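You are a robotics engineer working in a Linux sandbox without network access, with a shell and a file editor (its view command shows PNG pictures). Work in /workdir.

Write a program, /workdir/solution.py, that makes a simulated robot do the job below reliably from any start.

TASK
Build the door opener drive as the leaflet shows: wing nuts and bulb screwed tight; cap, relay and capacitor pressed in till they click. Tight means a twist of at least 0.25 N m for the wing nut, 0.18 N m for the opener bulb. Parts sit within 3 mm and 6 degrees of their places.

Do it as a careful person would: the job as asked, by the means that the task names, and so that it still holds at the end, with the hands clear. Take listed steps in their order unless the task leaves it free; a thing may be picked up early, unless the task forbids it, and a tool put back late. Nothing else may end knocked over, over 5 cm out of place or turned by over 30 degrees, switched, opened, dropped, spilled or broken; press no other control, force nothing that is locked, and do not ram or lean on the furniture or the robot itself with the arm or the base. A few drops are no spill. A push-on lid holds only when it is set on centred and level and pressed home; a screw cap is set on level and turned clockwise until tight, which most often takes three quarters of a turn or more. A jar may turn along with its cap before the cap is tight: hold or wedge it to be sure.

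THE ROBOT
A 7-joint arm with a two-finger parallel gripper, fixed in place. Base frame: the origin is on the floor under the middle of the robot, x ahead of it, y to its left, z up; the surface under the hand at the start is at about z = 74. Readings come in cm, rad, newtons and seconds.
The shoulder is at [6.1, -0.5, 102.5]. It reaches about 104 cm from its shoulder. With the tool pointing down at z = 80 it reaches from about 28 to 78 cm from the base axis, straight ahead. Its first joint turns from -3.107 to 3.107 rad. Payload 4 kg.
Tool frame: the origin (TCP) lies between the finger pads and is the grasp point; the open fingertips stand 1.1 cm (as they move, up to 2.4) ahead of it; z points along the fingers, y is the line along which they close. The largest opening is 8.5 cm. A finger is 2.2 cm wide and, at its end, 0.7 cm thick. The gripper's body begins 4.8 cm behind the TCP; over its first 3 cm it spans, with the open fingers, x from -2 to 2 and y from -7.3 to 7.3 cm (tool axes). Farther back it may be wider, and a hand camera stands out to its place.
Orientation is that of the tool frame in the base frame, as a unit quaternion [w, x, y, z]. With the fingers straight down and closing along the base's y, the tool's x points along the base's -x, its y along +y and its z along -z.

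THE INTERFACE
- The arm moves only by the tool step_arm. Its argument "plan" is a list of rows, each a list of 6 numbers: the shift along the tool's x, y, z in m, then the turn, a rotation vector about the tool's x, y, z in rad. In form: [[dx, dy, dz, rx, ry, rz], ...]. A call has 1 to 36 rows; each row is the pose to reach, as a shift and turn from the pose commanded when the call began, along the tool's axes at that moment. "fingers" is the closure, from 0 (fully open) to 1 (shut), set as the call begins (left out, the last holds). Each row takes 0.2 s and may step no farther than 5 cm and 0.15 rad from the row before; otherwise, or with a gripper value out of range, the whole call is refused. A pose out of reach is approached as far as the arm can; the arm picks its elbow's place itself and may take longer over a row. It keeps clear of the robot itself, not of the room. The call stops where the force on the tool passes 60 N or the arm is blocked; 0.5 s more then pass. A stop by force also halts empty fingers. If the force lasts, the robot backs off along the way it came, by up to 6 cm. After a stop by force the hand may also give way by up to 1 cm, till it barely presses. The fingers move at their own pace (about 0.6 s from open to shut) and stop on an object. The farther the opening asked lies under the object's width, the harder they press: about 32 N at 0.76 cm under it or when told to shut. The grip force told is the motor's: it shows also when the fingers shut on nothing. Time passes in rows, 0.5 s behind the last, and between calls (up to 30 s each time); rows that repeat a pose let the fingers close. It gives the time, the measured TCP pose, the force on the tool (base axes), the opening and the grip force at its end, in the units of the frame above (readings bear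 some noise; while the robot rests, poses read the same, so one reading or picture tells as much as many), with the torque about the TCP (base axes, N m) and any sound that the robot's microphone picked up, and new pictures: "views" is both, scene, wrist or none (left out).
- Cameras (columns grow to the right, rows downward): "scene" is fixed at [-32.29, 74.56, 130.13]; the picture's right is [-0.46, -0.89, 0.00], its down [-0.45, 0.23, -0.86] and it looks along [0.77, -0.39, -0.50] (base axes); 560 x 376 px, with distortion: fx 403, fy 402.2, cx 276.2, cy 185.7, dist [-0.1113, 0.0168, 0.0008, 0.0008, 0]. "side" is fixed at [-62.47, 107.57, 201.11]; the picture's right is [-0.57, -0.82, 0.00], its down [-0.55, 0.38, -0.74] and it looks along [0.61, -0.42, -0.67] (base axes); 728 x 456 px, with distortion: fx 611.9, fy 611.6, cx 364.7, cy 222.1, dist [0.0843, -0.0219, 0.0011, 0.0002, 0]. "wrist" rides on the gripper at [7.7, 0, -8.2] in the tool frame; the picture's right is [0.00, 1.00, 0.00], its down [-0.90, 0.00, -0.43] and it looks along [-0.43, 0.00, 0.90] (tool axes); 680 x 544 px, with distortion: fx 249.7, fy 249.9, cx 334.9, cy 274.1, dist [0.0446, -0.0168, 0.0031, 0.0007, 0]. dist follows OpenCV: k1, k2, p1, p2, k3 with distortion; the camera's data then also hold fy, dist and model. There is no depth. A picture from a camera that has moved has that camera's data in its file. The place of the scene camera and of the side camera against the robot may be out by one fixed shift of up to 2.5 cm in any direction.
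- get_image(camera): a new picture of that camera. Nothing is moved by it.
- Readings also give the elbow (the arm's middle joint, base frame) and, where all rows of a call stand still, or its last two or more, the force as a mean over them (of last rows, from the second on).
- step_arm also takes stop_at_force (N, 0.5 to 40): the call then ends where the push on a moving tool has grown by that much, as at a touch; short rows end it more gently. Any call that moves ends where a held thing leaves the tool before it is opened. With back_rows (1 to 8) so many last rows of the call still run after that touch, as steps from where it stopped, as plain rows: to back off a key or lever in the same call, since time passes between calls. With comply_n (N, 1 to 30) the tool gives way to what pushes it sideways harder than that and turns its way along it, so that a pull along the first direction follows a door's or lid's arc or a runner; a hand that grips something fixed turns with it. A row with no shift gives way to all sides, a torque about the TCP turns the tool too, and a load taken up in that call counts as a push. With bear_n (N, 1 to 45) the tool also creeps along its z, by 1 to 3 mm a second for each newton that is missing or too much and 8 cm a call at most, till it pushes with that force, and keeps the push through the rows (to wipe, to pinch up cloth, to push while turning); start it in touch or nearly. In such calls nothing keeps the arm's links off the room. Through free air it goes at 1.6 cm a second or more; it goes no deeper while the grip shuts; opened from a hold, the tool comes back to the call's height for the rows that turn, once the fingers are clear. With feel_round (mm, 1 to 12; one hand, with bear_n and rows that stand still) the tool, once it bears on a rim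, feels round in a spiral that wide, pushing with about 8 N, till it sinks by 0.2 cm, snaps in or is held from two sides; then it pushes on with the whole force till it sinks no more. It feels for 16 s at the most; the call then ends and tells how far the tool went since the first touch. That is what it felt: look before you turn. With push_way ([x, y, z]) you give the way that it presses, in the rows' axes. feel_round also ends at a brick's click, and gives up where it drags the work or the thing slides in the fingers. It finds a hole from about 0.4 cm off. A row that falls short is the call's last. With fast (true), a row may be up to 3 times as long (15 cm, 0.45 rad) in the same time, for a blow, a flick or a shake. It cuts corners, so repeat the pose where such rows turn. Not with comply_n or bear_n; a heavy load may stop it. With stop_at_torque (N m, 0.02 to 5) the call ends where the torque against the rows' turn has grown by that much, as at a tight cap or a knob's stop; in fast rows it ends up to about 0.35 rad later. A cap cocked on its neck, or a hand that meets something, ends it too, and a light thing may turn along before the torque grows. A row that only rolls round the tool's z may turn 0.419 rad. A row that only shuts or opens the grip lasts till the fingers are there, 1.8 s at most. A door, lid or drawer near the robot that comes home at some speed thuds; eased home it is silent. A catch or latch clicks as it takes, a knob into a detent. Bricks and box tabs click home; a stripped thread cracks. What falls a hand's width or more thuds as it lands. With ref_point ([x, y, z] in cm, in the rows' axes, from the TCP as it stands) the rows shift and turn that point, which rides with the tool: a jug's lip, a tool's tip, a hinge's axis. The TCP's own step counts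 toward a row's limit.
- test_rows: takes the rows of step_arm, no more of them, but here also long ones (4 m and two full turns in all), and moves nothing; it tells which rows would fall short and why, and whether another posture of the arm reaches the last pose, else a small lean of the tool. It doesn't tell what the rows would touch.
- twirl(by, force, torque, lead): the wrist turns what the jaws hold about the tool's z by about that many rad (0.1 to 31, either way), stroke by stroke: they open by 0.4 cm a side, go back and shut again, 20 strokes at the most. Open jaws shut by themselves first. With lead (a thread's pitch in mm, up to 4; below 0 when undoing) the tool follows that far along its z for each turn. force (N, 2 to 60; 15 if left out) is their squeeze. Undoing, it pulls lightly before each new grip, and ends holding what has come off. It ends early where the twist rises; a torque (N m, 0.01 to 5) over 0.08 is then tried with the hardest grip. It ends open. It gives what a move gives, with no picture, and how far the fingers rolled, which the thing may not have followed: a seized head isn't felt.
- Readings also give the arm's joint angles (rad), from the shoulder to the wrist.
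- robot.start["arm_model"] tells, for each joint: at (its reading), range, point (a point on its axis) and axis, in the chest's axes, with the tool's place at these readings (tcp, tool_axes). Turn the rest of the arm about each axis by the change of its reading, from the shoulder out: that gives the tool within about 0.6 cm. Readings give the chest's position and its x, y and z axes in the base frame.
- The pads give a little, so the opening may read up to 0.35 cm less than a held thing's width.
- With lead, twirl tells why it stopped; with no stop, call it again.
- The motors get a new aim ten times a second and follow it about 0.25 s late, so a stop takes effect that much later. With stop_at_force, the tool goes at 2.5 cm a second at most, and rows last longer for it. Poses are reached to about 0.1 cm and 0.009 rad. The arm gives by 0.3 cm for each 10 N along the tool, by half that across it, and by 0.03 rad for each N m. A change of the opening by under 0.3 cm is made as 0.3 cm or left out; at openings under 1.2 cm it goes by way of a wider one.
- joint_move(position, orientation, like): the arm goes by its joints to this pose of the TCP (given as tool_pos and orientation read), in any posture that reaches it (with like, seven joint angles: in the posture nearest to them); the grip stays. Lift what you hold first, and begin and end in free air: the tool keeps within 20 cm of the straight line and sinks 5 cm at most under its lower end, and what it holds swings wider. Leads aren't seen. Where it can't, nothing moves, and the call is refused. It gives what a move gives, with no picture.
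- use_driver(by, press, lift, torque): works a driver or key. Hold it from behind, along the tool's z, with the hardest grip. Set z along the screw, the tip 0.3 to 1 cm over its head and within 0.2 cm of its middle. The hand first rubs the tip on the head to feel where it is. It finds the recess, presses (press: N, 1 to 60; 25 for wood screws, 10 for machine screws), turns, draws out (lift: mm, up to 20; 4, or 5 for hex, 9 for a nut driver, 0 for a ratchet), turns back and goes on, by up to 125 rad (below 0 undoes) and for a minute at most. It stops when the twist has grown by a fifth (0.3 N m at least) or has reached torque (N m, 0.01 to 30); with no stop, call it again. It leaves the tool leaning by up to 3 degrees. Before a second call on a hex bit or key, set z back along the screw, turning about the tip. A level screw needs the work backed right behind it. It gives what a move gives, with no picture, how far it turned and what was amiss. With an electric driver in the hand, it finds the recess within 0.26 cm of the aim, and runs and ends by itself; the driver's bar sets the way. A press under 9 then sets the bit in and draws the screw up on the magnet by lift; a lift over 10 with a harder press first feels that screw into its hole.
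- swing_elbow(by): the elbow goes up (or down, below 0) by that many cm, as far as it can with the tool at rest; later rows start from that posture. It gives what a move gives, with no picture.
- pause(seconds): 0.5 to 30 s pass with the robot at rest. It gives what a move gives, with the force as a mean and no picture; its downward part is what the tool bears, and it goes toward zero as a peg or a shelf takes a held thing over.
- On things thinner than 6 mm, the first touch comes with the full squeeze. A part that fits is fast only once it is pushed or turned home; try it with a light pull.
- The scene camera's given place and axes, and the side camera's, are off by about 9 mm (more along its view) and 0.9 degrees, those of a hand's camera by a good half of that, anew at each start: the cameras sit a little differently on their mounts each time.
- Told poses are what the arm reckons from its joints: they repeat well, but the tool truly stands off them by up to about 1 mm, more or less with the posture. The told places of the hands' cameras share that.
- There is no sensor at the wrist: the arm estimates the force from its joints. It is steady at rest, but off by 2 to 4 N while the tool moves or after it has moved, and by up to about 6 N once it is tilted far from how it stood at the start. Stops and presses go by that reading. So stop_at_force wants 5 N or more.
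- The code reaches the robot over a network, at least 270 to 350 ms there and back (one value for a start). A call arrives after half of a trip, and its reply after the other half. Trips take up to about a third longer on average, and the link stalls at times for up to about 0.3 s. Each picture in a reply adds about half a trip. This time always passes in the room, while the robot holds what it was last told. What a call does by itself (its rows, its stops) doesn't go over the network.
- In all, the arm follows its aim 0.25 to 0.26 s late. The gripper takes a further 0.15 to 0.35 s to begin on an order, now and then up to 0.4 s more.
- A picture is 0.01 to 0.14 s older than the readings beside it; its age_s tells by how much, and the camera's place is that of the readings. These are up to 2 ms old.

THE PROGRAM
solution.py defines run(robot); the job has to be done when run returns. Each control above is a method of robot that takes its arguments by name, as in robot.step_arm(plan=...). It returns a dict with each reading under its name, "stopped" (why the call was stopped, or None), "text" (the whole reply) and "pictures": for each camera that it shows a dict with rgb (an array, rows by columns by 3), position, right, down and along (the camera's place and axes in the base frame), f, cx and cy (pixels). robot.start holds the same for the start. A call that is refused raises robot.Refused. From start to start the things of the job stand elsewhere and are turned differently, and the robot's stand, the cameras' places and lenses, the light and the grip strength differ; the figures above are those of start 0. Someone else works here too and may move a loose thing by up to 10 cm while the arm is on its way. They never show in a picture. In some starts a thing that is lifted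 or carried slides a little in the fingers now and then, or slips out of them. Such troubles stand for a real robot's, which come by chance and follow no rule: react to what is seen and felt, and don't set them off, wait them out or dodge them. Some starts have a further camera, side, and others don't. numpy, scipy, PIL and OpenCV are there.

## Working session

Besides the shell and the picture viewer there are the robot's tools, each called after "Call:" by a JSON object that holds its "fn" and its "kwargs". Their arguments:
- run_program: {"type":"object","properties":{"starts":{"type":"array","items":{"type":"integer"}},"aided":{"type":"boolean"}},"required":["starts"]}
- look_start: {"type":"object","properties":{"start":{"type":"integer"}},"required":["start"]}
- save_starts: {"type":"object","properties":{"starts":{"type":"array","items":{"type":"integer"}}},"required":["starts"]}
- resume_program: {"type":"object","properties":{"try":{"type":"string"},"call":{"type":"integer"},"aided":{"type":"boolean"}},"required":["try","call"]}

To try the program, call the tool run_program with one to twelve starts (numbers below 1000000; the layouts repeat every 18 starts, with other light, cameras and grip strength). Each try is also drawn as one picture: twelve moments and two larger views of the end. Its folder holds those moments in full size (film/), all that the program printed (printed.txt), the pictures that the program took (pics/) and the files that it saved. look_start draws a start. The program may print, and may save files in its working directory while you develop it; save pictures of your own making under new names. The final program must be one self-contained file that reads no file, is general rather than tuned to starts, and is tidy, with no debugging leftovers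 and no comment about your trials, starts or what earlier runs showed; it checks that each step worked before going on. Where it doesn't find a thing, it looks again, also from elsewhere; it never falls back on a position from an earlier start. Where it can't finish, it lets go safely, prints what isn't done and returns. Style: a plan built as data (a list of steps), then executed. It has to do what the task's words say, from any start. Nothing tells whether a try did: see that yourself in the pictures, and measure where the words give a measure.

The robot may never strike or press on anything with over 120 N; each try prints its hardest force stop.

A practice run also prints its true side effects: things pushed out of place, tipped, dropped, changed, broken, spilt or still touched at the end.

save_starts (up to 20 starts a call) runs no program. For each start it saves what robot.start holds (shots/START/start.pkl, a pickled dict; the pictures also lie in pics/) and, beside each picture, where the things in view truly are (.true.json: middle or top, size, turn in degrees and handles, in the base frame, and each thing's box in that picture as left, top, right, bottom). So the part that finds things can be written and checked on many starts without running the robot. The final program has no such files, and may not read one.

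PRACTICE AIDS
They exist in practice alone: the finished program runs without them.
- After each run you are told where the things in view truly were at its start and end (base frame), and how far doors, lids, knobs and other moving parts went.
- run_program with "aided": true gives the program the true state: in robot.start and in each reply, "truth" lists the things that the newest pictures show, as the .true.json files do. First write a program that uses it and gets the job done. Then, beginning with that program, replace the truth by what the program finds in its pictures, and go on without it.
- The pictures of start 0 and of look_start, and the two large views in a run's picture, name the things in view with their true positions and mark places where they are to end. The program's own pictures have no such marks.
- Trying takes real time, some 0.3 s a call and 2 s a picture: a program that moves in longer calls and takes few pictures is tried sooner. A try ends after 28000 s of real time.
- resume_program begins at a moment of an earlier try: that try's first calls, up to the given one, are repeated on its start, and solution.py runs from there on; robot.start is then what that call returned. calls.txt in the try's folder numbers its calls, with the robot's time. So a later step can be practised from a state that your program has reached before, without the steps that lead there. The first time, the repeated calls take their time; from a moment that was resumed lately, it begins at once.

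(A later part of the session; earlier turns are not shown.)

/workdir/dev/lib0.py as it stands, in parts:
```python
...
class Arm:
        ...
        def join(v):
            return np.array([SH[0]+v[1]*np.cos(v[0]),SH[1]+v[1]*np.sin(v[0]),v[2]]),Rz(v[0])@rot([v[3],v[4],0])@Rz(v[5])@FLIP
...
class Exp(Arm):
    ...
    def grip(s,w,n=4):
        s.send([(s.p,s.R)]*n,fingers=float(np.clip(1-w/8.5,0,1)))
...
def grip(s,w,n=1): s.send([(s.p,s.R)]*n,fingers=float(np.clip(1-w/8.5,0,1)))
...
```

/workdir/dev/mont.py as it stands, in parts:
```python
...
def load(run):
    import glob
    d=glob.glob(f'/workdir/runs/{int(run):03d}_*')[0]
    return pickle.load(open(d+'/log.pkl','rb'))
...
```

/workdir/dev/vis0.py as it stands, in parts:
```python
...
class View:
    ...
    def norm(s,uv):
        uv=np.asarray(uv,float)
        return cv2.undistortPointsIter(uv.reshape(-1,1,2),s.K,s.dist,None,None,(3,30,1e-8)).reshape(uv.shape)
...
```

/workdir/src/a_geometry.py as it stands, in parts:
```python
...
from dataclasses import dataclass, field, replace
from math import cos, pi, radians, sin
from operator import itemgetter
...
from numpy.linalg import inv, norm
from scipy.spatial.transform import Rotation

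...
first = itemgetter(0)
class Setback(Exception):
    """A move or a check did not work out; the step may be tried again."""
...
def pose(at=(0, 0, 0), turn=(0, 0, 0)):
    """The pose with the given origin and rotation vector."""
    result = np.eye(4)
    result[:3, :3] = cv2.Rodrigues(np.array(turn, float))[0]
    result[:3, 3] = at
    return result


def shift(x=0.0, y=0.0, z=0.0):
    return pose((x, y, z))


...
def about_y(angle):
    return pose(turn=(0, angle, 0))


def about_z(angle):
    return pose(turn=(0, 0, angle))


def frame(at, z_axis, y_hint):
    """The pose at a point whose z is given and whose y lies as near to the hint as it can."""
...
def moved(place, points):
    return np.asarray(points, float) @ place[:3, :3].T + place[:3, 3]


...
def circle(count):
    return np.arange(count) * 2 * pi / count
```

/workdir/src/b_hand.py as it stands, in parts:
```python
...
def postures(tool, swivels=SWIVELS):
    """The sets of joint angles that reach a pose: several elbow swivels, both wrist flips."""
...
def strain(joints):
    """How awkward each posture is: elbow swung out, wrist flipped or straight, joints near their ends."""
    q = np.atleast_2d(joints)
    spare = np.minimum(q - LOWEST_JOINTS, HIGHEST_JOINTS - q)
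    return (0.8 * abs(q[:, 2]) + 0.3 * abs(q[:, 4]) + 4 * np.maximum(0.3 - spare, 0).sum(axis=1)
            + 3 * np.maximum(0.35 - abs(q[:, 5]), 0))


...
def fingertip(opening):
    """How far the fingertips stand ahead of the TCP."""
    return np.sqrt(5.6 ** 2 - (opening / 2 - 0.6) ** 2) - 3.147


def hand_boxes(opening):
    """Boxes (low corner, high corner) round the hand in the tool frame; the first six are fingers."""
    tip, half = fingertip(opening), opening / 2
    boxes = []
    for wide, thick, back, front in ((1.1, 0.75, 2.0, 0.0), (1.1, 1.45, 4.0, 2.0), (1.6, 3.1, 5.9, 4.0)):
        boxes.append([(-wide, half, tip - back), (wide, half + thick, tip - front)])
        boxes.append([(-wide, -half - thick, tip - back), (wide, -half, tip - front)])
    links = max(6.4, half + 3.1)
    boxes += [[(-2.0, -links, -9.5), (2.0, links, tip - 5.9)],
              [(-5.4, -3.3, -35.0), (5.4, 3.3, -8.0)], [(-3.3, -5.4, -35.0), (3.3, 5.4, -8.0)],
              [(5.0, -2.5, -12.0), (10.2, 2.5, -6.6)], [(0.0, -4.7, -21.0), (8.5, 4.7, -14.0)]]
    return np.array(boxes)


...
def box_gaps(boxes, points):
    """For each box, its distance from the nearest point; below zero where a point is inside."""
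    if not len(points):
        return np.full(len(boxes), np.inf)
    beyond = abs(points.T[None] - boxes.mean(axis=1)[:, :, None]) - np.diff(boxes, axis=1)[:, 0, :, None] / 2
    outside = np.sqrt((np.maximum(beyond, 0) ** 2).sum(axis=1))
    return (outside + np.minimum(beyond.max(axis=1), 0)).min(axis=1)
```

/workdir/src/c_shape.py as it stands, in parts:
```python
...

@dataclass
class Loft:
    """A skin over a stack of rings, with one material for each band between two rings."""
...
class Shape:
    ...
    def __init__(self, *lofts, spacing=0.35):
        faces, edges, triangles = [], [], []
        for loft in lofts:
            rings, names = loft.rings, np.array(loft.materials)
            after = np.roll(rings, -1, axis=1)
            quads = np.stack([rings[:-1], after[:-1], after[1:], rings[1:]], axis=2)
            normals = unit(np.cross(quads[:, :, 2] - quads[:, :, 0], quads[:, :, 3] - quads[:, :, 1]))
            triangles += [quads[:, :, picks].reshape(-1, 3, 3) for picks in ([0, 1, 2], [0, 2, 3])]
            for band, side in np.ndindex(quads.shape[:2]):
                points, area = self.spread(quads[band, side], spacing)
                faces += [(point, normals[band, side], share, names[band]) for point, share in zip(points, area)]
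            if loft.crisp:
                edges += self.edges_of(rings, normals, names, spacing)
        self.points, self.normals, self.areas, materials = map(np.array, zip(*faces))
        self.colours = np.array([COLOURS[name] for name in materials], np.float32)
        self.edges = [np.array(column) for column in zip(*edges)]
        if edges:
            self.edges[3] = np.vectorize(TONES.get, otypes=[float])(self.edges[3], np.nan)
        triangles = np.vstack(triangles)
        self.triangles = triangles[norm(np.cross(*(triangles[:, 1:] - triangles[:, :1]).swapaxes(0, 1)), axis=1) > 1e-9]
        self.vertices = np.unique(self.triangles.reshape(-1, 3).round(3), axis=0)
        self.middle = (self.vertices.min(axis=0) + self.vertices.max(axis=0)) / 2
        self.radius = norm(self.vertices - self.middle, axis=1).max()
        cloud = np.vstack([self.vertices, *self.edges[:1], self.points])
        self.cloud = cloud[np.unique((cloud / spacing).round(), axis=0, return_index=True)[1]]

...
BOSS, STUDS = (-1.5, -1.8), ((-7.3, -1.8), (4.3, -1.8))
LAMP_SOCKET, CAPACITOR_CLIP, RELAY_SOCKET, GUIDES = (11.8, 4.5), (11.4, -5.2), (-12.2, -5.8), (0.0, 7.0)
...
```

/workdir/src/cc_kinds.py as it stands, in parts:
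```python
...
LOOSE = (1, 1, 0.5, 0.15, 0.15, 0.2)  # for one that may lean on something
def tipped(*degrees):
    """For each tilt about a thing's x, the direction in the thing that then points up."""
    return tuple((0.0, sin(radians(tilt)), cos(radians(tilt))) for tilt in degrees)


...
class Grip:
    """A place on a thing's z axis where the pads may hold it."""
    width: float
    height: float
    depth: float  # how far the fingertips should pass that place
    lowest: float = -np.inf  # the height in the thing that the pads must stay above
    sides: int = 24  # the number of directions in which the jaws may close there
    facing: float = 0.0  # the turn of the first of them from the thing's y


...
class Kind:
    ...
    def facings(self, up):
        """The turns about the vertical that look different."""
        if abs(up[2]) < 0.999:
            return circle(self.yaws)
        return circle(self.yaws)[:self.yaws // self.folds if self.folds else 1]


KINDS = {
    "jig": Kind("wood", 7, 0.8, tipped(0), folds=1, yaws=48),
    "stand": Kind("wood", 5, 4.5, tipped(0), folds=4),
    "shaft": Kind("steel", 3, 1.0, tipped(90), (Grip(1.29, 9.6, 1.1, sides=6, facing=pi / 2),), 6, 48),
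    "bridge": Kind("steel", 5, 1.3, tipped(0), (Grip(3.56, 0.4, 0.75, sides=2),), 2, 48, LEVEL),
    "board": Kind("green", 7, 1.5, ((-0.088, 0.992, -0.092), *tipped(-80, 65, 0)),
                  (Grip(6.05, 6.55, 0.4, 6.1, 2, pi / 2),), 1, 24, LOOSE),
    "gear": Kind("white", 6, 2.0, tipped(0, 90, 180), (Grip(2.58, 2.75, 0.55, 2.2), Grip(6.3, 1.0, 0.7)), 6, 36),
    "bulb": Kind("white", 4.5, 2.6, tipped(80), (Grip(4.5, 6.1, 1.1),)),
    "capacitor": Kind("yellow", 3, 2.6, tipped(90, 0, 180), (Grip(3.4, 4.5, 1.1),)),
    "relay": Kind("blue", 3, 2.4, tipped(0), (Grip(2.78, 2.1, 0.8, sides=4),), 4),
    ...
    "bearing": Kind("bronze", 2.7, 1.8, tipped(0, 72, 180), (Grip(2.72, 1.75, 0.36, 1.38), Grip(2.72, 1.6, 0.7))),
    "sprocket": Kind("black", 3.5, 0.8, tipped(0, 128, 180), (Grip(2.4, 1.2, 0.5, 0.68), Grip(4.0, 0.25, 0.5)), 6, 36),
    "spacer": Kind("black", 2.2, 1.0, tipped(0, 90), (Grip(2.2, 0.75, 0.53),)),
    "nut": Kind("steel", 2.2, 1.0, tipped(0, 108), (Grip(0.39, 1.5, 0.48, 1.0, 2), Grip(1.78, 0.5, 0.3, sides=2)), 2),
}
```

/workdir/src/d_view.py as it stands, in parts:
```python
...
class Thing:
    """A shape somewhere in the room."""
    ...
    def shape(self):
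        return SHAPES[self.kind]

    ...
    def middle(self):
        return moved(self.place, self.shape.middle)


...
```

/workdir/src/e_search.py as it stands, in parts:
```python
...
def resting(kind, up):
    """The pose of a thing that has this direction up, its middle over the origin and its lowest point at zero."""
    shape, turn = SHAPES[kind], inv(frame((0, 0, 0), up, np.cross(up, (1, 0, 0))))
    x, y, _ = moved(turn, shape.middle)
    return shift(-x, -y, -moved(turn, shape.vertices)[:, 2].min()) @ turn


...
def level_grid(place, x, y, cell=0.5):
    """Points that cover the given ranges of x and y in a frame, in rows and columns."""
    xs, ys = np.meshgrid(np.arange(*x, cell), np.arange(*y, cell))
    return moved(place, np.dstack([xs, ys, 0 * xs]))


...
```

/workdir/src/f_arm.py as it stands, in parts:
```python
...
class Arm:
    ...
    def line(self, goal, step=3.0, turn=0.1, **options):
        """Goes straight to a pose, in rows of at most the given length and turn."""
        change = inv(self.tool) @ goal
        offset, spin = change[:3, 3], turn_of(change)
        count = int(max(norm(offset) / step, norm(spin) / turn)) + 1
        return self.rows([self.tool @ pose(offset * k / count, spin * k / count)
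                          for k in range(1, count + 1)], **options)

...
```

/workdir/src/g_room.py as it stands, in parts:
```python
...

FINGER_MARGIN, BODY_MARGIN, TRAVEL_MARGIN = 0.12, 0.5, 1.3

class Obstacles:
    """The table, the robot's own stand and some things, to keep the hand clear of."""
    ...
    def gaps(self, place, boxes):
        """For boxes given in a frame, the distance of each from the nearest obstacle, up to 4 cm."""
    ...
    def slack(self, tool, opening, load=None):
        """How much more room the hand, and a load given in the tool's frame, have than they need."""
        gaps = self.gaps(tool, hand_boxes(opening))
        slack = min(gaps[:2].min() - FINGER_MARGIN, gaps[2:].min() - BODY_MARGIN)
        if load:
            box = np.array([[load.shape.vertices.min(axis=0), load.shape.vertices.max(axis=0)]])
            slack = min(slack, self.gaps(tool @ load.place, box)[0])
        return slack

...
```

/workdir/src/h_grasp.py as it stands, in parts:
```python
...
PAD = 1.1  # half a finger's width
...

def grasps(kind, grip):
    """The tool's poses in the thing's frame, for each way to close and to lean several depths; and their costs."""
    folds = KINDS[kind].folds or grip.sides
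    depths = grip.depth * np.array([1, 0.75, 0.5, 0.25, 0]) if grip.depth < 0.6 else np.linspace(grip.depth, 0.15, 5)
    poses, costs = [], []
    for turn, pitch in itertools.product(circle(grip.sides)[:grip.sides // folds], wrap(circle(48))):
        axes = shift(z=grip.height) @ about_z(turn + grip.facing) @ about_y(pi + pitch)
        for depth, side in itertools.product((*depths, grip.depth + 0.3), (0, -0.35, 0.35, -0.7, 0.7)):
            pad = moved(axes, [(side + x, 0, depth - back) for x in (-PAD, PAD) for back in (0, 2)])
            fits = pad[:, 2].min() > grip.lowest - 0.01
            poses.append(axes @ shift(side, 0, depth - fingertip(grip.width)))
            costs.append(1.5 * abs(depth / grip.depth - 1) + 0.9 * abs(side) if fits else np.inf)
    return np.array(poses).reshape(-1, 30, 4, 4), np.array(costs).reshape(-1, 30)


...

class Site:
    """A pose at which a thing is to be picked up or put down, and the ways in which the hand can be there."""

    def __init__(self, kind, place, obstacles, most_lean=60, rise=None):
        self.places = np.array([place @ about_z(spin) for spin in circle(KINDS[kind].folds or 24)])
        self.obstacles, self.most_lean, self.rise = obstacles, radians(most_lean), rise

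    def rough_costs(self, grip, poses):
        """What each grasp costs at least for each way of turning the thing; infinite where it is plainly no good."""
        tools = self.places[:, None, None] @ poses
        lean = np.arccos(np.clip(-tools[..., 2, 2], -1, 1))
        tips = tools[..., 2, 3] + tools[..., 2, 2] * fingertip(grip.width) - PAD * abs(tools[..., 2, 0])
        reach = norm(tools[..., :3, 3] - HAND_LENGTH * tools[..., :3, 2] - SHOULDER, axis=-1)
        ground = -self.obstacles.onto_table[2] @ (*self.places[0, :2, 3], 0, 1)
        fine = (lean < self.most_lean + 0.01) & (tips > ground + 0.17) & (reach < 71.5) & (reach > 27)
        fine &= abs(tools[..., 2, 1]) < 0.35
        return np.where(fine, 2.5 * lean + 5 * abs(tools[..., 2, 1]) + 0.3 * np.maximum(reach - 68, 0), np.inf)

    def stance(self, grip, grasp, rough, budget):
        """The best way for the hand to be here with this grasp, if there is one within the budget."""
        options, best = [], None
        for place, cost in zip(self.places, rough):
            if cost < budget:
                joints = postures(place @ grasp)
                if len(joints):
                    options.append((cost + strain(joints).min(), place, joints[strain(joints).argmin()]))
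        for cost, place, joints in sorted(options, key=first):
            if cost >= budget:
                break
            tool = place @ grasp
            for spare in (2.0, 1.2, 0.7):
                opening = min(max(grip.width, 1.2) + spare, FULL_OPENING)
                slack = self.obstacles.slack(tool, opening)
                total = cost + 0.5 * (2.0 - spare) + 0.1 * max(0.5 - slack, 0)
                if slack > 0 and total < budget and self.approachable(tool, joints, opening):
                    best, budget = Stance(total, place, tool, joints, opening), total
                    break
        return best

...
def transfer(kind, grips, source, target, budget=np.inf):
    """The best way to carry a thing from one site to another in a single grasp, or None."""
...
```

```bash
cd /workdir; python3 - <<'E'
s=open('src/cc_kinds.py').read()
s=s.replace('''    facing: float = 0.0  # the turn of the first of them from the thing's y
''','''    turned: tuple = (0, 0, 0)  # takes the thing's y to the first of them
''').replace('@dataclass\nclass Grip','@dataclass(frozen=True)\nclass Grip')
s=s.replace('(Grip(1.29, 9.6, 1.1, sides=6, facing=pi / 2),)','(Grip(1.2, 9.6, 1.1, sides=6),)')
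s=s.replace('(Grip(6.05, 6.55, 0.4, 6.1, 2, pi / 2),), 1, 24, LOOSE)','(Grip(6.05, 6.55, 0.4, 6.1, 2, (0, 0, pi / 2)), Grip(6.97, 3.485, 0.4, sides=2, turned=(pi / 2, 0, 0))),\n                  1, 24, LOOSE)')
s=s.replace('Grip(4.0, 0.25, 0.5)), 6, 36)','Grip(4.0, 0.25, 0.5)), 3, 36)')
s=s.replace('Grip(0.39, 1.5, 0.48, 1.0, 2)','Grip(0.39, 1.55, 0.45, 1.05, 2)')
open('src/cc_kinds.py','w').write(s)
s=open('src/a_geometry.py').read()
s=s.replace('from math import','from functools import cache\nfrom math import')
open('src/a_geometry.py','w').write(s)
s=open('src/h_grasp.py').read()
s=s.replace('def grasps(kind, grip):','@cache\ndef grasps(kind, grip):')
s=s.replace('shift(z=grip.height) @ about_z(turn + grip.facing) @ about_y(pi + pitch)','pose((0, 0, grip.height), grip.turned) @ about_z(turn) @ about_y(pi + pitch)')
old=s[s.index('class Site:'):s.index('    def stance(')]
new='''class Site:
    """A pose at which a thing is to be picked up or put down, and the ways in which the hand can be there."""

    def __init__(self, place, spins, obstacles, most_lean=100, rise=None, winding=0.0):
        self.places = np.array([place @ about_z(spin) for spin in circle(spins or 24)])
        self.obstacles, self.most_lean = obstacles, radians(most_lean)
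        self.rise = rise  # of the way in, where that has to be vertical
        self.winding = winding  # how much it counts that the wrist can still turn clockwise

    def rough_costs(self, grip, poses):
        """What each grasp costs at least for each way of turning the thing; infinite where it is plainly no good."""
        tools = self.places[:, None, None] @ poses
        (across, sideways, along, height), inward = np.moveaxis(self.obstacles.onto_table[2] @ tools, -1, 0), self.obstacles.onto_table[1]
        lean = np.arccos(np.clip(-along, -1, 1))
        tips = height + along * fingertip(grip.width) - PAD * abs(across) - (grip.width / 2 + 1.1) * abs(sideways)
        reach = norm(tools[..., :3, 3] - HAND_LENGTH * tools[..., :3, 2] - SHOULDER, axis=-1)
        fine = (lean < self.most_lean + 0.01) & (tips > 0.17) & (abs(sideways) < 0.55) & (reach < 71.8) & (reach > 27)
        fine &= (lean < 1.2) | (inward @ tools @ (0, 0, -6, 1) < 0)
        return np.where(fine, 2.5 * lean + 4 * abs(sideways) + 0.3 * np.maximum(reach - 68, 0), np.inf)

'''
s=s.replace(old,new)
s=s.replace('''                joints = postures(place @ grasp)
                if len(joints):
                    options.append((cost + strain(joints).min(), place, joints[strain(joints).argmin()]))
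''','''                joints = postures(place @ grasp)
                costs = cost + strain(joints) + self.winding * np.maximum(joints[:, 6] + 0.5, 0)
                if len(joints):
                    options.append((costs.min(), place, joints[costs.argmin()]))
''')
s+='''

def free_spots(table, obstacles, radius, near):
    """Places on the table with room round them, the handiest first."""
    grid = level_grid(table.place, (-60, 60), (radius + 4, 45), 2.5).reshape(-1, 3)
    inner = obstacles.points[moved(obstacles.onto_table, obstacles.points)[:, 1] > 0.1]
    room = cKDTree(inner[:, :2]).query(grid[:, :2])[0] - radius
    awkward = 0.5 * abs(norm((grid - SHOULDER)[:, :2], axis=1) - 52) + 0.1 * norm(grid - near, axis=1) - np.minimum(room, 7)
    spots = []
    for spot in grid[room > 2][np.argsort(awkward[room > 2])]:
        if all(norm(spot - other) > 7 for other in spots):
            spots.append(spot)
    return spots[:8]


def waystations(thing, table, obstacles):
    """Groups of poses in which a thing might be put down to be taken anew, the best group first."""
    traits = KINDS[thing.kind]
    if thing.kind == "board":
        # Lying flat, it can be taken the way that it is fitted only from beyond the table's edge.
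        up = max(traits.rests[:2], key=lambda rest: thing.place[2, :3] @ rest)
        flat = resting(thing.kind, up)
        outward = about_z(-pi / 2 - np.arctan2(flat[1, 2], flat[0, 2])) @ flat
        for turns in ((0,), (-20, 20), (-40, 40)):
            yield [table.place @ shift(x, 5.3 + abs(turn) / 40) @ about_z(radians(turn)) @ outward
                   for x in range(-60, 61, 5) for turn in turns]
    rests = sorted({*traits.rests, *(tipped(0) if thing.kind not in ("bulb", "board", "shaft") else ())},
                   key=lambda up: -up[2])
    spots = free_spots(table, obstacles, thing.shape.radius, thing.middle)
    for up, spot in itertools.product(rests, spots):
        if up[2] > thing.place[2, 2] - 0.2 and (thing.kind != "board" or up in traits.rests[:2]):
            yield [shift(*spot) @ about_z(yaw) @ resting(thing.kind, up)
                   for yaw in (traits.facings(up)[::2] if traits.folds or up[2] < 0.999 else [0])]


def plan_transfer(thing, seat, table, obstacles):
    """The next carry on a thing's way to its seat, and whether it ends there."""
    traits = KINDS[thing.kind]
    source = Site(thing.place, traits.folds, obstacles)
    direct = transfer(thing.kind, traits.grips[:1], source, seat)
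    if direct:
        return direct, True
    halfway = None
    for group in waystations(thing, table, obstacles):
        best, budget = None, np.inf
        for place in group:
            if obstacles.gaps(shift(z=0.6) @ place, thing.shape.box)[0] < 0.3:
                continue
            onward = transfer(thing.kind, traits.grips[:1], Site(place, traits.folds, obstacles), seat, budget)
            nearer = norm((thing.middle - SHOULDER)[:2]) > 72 or place[2, 2] > thing.place[2, 2] + 0.3
            if onward or (nearer and not halfway):
                carry = transfer(thing.kind, traits.grips, source, Site(place, traits.folds, obstacles, 62),
                                 budget - onward.cost if onward else np.inf)
                if carry and onward:
                    best, budget = carry, carry.cost + onward.cost
                halfway = halfway or carry
        if best:
            return best, False
    if not halfway:
        raise Setback(f"there is no way to grasp the {thing.kind}")
    return halfway, False
'''
open('src/h_grasp.py','w').write(s)
s=open('src/a_geometry.py').read()
s=s.replace('from scipy.spatial.transform','from scipy.spatial import cKDTree\nfrom scipy.spatial.transform')
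open('src/a_geometry.py','w').write(s)
s=open('src/c_shape.py').read()
s=s.replace('''        self.middle = (self.vertices.min(axis=0) + self.vertices.max(axis=0)) / 2
''','''        self.box = np.array([[self.vertices.min(axis=0), self.vertices.max(axis=0)]])
        self.middle = self.box[0].mean(axis=0)
''')
open('src/c_shape.py','w').write(s)
s=open('src/g_room.py').read()
s=s.replace('''            box = np.array([[load.shape.vertices.min(axis=0), load.shape.vertices.max(axis=0)]])
            slack = min(slack, self.gaps(tool @ load.place, box)[0])
''','''            slack = min(slack, self.gaps(tool @ load.place, load.shape.box)[0])
''')
open('src/g_room.py','w').write(s)
E
cat > src/k_plan.py <<'E'


# ----------------------------------------------------------------------------------------- the plan

@dataclass(frozen=True)
class Press:
    """The part is pushed in till it clicks."""
    held: float  # the push, in N, while it is still in the fingers


@dataclass(frozen=True)
class Screw:
    """The part is turned clockwise till it is tight."""
    travel: float  # from where the thread begins to where it is tight
    pitch: float
    torque: float  # in N m; well over what is asked, since the arm feels a twist only roughly
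    opening: float  # of the jaws while they go back for the next stroke


@dataclass(frozen=True)
class Step:
    """A part, and the place in the chassis's frame where its lower end belongs."""
    name: str
    kind: str
    spot: tuple
    height: float
    entry: float  # the height at which it first meets what takes it
    lean: float = 16  # how far, in degrees, the hand may lean as it sets the part in
    fastening: Press | Screw | None = None


NUT_THREAD, BULB_THREAD = Screw(0.5, 0.125, 0.65, 4.8), Screw(1.1, 0.36, 0.5, 6.2)

PLAN = [
    Step("lower bearing", "bearing", BOSS, 0.75, 1.95),
    Step("shaft", "shaft", BOSS, 0.4, 2.8),
    Step("gear", "gear", BOSS, 2.85, 12.3),
    Step("spacer", "spacer", BOSS, 6.05, 12.3),
    Step("bridge", "bridge", BOSS, 7.8, 12.3),
    Step("left wing nut", "nut", STUDS[0], 8.55, 9.3, 0, NUT_THREAD),
    Step("right wing nut", "nut", STUDS[1], 8.55, 9.3, 0, NUT_THREAD),
    Step("upper bearing", "bearing", BOSS, 7.33, 12.3),
    Step("sprocket", "sprocket", BOSS, 9.45, 12.3),
    Step("cap", "cap", BOSS, 11.2, 12.3, 8, Press(18)),
    Step("board", "board", GUIDES, 0.42, 4.1),
    Step("bulb", "bulb", LAMP_SOCKET, 1.2, 3.3, 46, BULB_THREAD),
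    Step("capacitor", "capacitor", CAPACITOR_CLIP, 0.4, 2.4, 46, Press(8)),
    Step("relay", "relay", RELAY_SOCKET, 1.0, 1.6, 8, Press(22)),
]
E
cat > /tmp/p.py <<'E'
exec(open('/workdir/dev/env.py').read())
F=pickle.load(open('/workdir/dev/found.pkl','rb'))
for s in eval(sys.argv[1]):
    T=[Thing(*f) for f in F[s]]; tb=T.pop(); ch=T[0]; line=[]
    for st in PLAN:
        th=[t for t in T if t.kind==st.kind and not hasattr(t,'done')][0]; T.remove(th)
        if th.kind=='cap': th.place=shift(*th.middle[:2],ch.place[2,3])
        ob=Obstacles(tb,T); sc=isinstance(st.fastening,Screw); z=st.height+(st.fastening.travel if sc else 0)
        seat=Site(ch.place@shift(*st.spot,z),0 if sc else KINDS[st.kind].folds,ob,st.lean,st.entry-z+2.5,0.3*sc); txt=''; t0=time.time(); r=norm((th.middle-SHOULDER)[:2])
        try:
            for k in range(4):
                tr,direct=plan_transfer(th,seat,tb,ob); ln=lambda t:round(np.degrees(np.arccos(np.clip(-t.tool[2,2],-1,1))))
                txt+=f'[{ln(tr.pick)}>{ln(tr.put)} c{tr.cost:.1f}]'
                th=Thing(th.kind,tr.put.place)
                if direct: break
        except Setback as e: txt+=' FAIL'
        th=Thing(th.kind,ch.place@shift(*st.spot,st.height)); th.done=1; T.append(th)
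        if txt.count('[')!=1 or 'FAIL' in txt or tr.cost>1.5: line.append(f'{st.kind}({r:.0f}){txt}{time.time()-t0:.0f}s')
    print(s,' '.join(line),flush=True)
E
timeout 550 python3 /tmp/p.py "STARTS[:8]" > /tmp/o1 & timeout 550 python3 /tmp/p.py "STARTS[8:]" > /tmp/o2; wait; cat /tmp/o1 /tmp/o2
```

```text
0 bearing(41)[8>8 c2.4]2s gear(51) FAIL58s spacer(60)[15>15 c2.2]2s sprocket(83)[30>30 c3.7][0>0 c0.0]1s board(80) FAIL0s bulb(43)[35>45 c4.0]0s capacitor(39)[54>38 c7.1]0s
1 bearing(69)[7>8 c2.4]1s shaft(76)[15>15 c1.6]0s gear(47) FAIL57s spacer(62)[15>15 c2.2]2s bridge(79) FAIL1s board(62) FAIL0s bulb(50)[35>45 c4.1]0s capacitor(64)[0>0 c0.1][60>30 c4.4]1s
2 bearing(37)[8>8 c2.4]1s gear(64) FAIL60s spacer(43)[15>15 c2.2]2s sprocket(81)[30>30 c4.1][0>0 c0.0]1s board(63) FAIL0s bulb(36)[42>38 c3.9]0s capacitor(42)[60>30 c4.6]0s
3 bearing(39)[8>8 c2.4]2s gear(67) FAIL66s spacer(40)[15>15 c2.2]2s cap(76)[8>7 c2.7]0s board(71) FAIL0s bulb(40)[35>45 c3.7]0s capacitor(84)[33>30 c6.5][60>30 c4.4]2s
4 bearing(70)[8>7 c2.8]2s gear(56) FAIL65s spacer(71)[15>15 c2.2]2s board(58) FAIL0s bulb(47)[35>45 c4.5]0s capacitor(69)[8>7 c0.8][60>30 c4.4]2s
5 bearing(46)[7>8 c2.4]2s gear(56) FAIL70s spacer(63)[15>15 c2.3]2s board(68) FAIL0s bulb(84) FAIL0s capacitor(56)[60>30 c4.4]0s
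6 bearing(61)[7>7 c2.4]2s gear(70) FAIL62s spacer(63)[15>15 c2.3]3s nut(84) FAIL1s board(72) FAIL0s bulb(55)[65>15 c3.8]0s capacitor(40)[0>0 c0.0][60>30 c4.3]1s
7 bearing(39)[8>7 c2.4]2s gear(43) FAIL59s spacer(77)[15>15 c2.4]0s nut(73)[8>7 c1.6][0>0 c0.1]0s board(56) FAIL0s bulb(84) FAIL0s capacitor(48)[60>30 c4.3]0s
8 bearing(36)[8>8 c2.4]2s gear(39) FAIL59s spacer(52)[15>15 c2.2]2s nut(77)[23>22 c3.9][0>0 c0.1]0s bearing(77)[15>15 c2.7]0s board(56) FAIL0s bulb(38)[42>38 c3.7]0s capacitor(55)[33>60 c8.5][0>0 c0.0]0s
9 bearing(54)[8>7 c2.8]2s gear(50) FAIL58s spacer(39)[15>15 c2.2]2s bearing(83)[30>30 c2.8][0>0 c0.5]0s board(84) FAIL0s bulb(64) FAIL0s capacitor(39)[60>30 c4.5]0s
10 bearing(62)[7>7 c2.4]1s gear(82)[22>22 c3.4] FAIL124s spacer(57)[15>15 c2.2]2s board(71)[6>7 c1.9]0s bulb(74) FAIL0s capacitor(39)[45>45 c5.2]0s
11 bearing(73)[8>7 c1.5][7>8 c2.8]7s gear(53) FAIL65s spacer(38)[15>15 c2.2]2s board(64) FAIL0s bulb(73) FAIL0s capacitor(51)[30>60 c4.3][0>0 c0.0]0s relay(85)[38>38 c4.0][7>7 c0.7]1s
13 bearing(81)[23>22 c2.2][7>8 c2.7]5s gear(46) FAIL71s spacer(42)[15>15 c2.3]2s board(65) FAIL0s bulb(69)[50>30 c4.0]0s capacitor(47)[45>45 c5.3]0s
14 bearing(48)[8>7 c2.4]2s gear(58) FAIL62s spacer(74)[15>15 c2.2]1s board(77) FAIL0s bulb(81) FAIL0s capacitor(60)[60>30 c4.5]0s
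15 bearing(41)[8>8 c2.4]2s gear(58) FAIL63s spacer(64)[15>15 c2.5]2s bridge(74)[15>15 c2.0]0s board(73) FAIL0s bulb(70)[35>45 c6.0]0s capacitor(55)[60>30 c4.6]0s
```

```bash
cd /workdir; python3 - <<'E'
s=open('src/b_hand.py').read()
s=s.replace('''    boxes += [[(-2.0, -links, -9.5), (2.0, links, tip - 5.9)],
''','''    boxes += [[(-2.0, 1.0, -4.8), (2.0, links, tip - 5.9)], [(-2.0, -links, -4.8), (2.0, -1.0, tip - 5.9)],
              [(-2.0, -links, -9.5), (2.0, links, -4.8)],
''')
s=s.replace("(1.1, 1.45, 4.0, 2.0), (1.6, 3.1, 5.9, 4.0)):","(1.1, 1.45, 3.9, 2.0), (1.6, 3.1, 5.3, 3.9)):").replace("tip - 5.9","min(tip - 5.3, -3.4)") if 0 else s
open('src/b_hand.py','w').write(s)
s=open('src/g_room.py').read()
s=s.replace('gaps[:2].min() - FINGER_MARGIN, gaps[2:].min()','gaps[:4].min() - FINGER_MARGIN, gaps[4:].min()').replace('0.12, 0.5, 1.3','0.12, 0.45, 1.3')
open('src/g_room.py','w').write(s)
s=open('src/h_grasp.py').read()
s=s.replace("folds = KINDS[kind].folds or grip.sides","folds = 1 if grip.turned[0] else KINDS[kind].folds or grip.sides")
s=s.replace("for back in (0, 2)])\n            fits = pad[:, 2].min() > grip.lowest - 0.01","for back in (0, 0.6)])\n            fits = pad[:, 2].min() > grip.lowest - 0.01 and (abs(pitch) < 1.9 or grip.lowest < 0)")
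s=s.replace("2.5 * lean + 4 * abs(sideways)","1.7 * lean * (1 + lean) + 4 * abs(sideways)")
s=s.replace("if obstacles.gaps(shift(z=0.6) @ place, thing.shape.box)[0] < 0.3:","if box_gaps(thing.shape.box, moved(inv(place), obstacles.points))[0] < 0.8:")
open('src/h_grasp.py','w').write(s)
s=open('src/cc_kinds.py').read()
s=s.replace("(Grip(4.5, 6.1, 1.1),))","(Grip(4.5, 6.1, 1.1), Grip(4.5, 6.1, 1.1, sides=2, turned=(0.4, 0, 0))))")
s=s.replace("(Grip(3.4, 4.5, 1.1),))","(Grip(3.4, 4.5, 1.1), Grip(6.15, 3.1, 0.9, sides=2, turned=(pi / 2, 0, 0))))")
s=s.replace("(Grip(0.39, 1.55, 0.45, 1.05, 2), Grip(1.78, 0.5, 0.3, sides=2)), 2)","\n                (Grip(0.39, 1.55, 0.45, 1.05, 2), Grip(3.7, 1.5, 0.7, sides=2, turned=(0, 0, pi / 2)), Grip(1.78, 0.5, 0.3, sides=2)), 2)")
open('src/cc_kinds.py','w').write(s)
s=open('src/k_plan.py').read()
old=s[s.index('@dataclass(frozen=True)\nclass Screw'):]
new='''@dataclass(frozen=True)
class Screw:
    """The part is turned clockwise till it is tight."""
    pitch: float
    torque: float  # in N m; well over what is asked, since the arm feels a twist only roughly
    opening: float  # of the jaws while they go back for the next stroke


@dataclass(frozen=True)
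class Step:
    """A part and its place in the chassis's frame. Heights are those of the part's lower end."""
    name: str
    kind: str
    spot: tuple
    entry: float  # where it first meets what takes it
    set_down: float  # where the hand has to bring it
    home: float  # where it ends up
    lean: float = 16  # how far, in degrees, the hand may lean as it sets the part in
    fastening: Press | Screw | None = None


NUT_THREAD, BULB_THREAD = Screw(0.125, 0.65, 4.8), Screw(0.36, 0.5, 6.2)

PLAN = [
    Step("lower bearing", "bearing", BOSS, 1.95, 0.75, 0.75),
    Step("shaft", "shaft", BOSS, 2.8, 0.4, 0.4),
    Step("gear", "gear", BOSS, 12.3, 3.4, 2.85),
    Step("spacer", "spacer", BOSS, 12.3, 6.05, 6.05),
    Step("bridge", "bridge", BOSS, 12.3, 7.8, 7.8, 40),
    Step("left wing nut", "nut", STUDS[0], 9.3, 9.05, 8.55, 0, NUT_THREAD),
    Step("right wing nut", "nut", STUDS[1], 9.3, 9.05, 8.55, 0, NUT_THREAD),
    Step("upper bearing", "bearing", BOSS, 12.3, 7.33, 7.33),
    Step("sprocket", "sprocket", BOSS, 12.3, 9.45, 9.45),
    Step("cap", "cap", BOSS, 12.3, 11.2, 11.2, 8, Press(18)),
    Step("board", "board", GUIDES, 4.1, 0.42, 0.42),
    Step("bulb", "bulb", LAMP_SOCKET, 3.3, 2.3, 1.2, 46, BULB_THREAD),
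    Step("capacitor", "capacitor", CAPACITOR_CLIP, 2.4, 0.5, 0.4, 46, Press(8)),
    Step("relay", "relay", RELAY_SOCKET, 1.6, 1.0, 1.0, 8, Press(22)),
]
'''
s=s.replace(old,new)
open('src/k_plan.py','w').write(s)
E
sed -i 's/z=st.height+(st.fastening.travel if sc else 0)/z=st.set_down/; s/st.height/st.home/' /tmp/p.py
timeout 550 python3 /tmp/p.py "STARTS[:8]" > /tmp/o1 & timeout 550 python3 /tmp/p.py "STARTS[8:]" > /tmp/o2; wait; cat /tmp/o1 /tmp/o2
```

```text
0 sprocket(83)[30>30 c3.8][0>0 c0.0]1s board(80)[25>26 c9.1] FAIL7s bulb(43)[35>45 c4.5]0s capacitor(39)[54>38 c8.1]0s
1 bridge(79)[23>23 c2.6]0s board(62) FAIL4s bulb(50)[35>45 c4.7]0s capacitor(64)[0>0 c0.0][60>30 c5.4]3s
2 sprocket(81)[30>30 c4.2][0>0 c0.0]2s board(63) FAIL1s bulb(36)[42>38 c4.5]0s capacitor(42)[60>30 c5.7]0s
3 cap(76)[8>7 c2.6]0s board(71) FAIL4s bulb(40)[35>45 c4.3]0s capacitor(84)[38>7 c3.1][60>30 c5.4]9s
4 board(58) FAIL3s bulb(47)[35>45 c5.1]0s capacitor(69)[0>0 c0.5][60>30 c5.4]3s
5 board(68) FAIL3s bulb(84)[32>32 c3.6][35>45 c4.7]2s capacitor(56)[52>38 c5.3]0s
6 nut(84)[30>30 c3.5][0>0 c0.0]0s board(72)[13>14 c3.6][14>14 c5.2][14>14 c5.2][14>14 c5.2]14s bulb(55)[42>37 c4.5]0s capacitor(40)[0>0 c0.0][60>30 c5.4]2s
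7 spacer(77)[15>15 c2.1]0s nut(73)[8>7 c1.5][0>0 c0.0]0s board(56) FAIL3s bulb(84)[31>10 c4.6][35>45 c4.4]2s capacitor(48)[60>30 c5.4]0s
8 nut(77)[15>15 c1.9][0>0 c0.1]0s bearing(77)[15>15 c2.5]0s board(56) FAIL4s bulb(38)[42>38 c4.2]0s capacitor(55)[33>60 c9.6][0>0 c0.0]0s
9 bearing(83)[22>22 c2.8][0>0 c0.5]0s board(84) FAIL4s bulb(64)[3>3 c0.6][42>38 c4.4]1s capacitor(39)[60>30 c5.6]0s
10 gear(82)[22>22 c3.2][0>0 c0.1]1s board(71)[6>7 c1.8]0s bulb(74)[12>4 c1.6][42>38 c4.4]1s capacitor(39)[45>45 c6.0]0s
11 bearing(73)[8>7 c1.7]0s board(64) FAIL4s bulb(73)[17>18 c1.5][35>45 c4.5]1s capacitor(51)[30>60 c5.4][0>0 c0.0]0s relay(85)[38>38 c4.5][7>7 c0.5]1s
13 bearing(81)[23>22 c2.1][0>0 c0.5]1s board(65) FAIL3s bulb(69)[35>45 c4.6]0s capacitor(47)[45>45 c6.1]0s
14 board(77)[7>14 c4.2] FAIL8s bulb(81)[33>32 c3.4][35>45 c4.4]1s capacitor(60)[45>45 c5.4]0s
15 bridge(74)[15>15 c1.8]0s board(73)[8>11 c4.9] FAIL7s bulb(70)[35>45 c6.5]0s capacitor(55)[45>45 c5.7]0s
17 gear(84)[30>30 c4.2][0>0 c0.5]1s nut(71)[0>0 c1.5]0s board(61) FAIL4s bulb(66)[43>45 c10.7]0s capacitor(79)[22>7 c1.2][60>30 c5.4]3s
```

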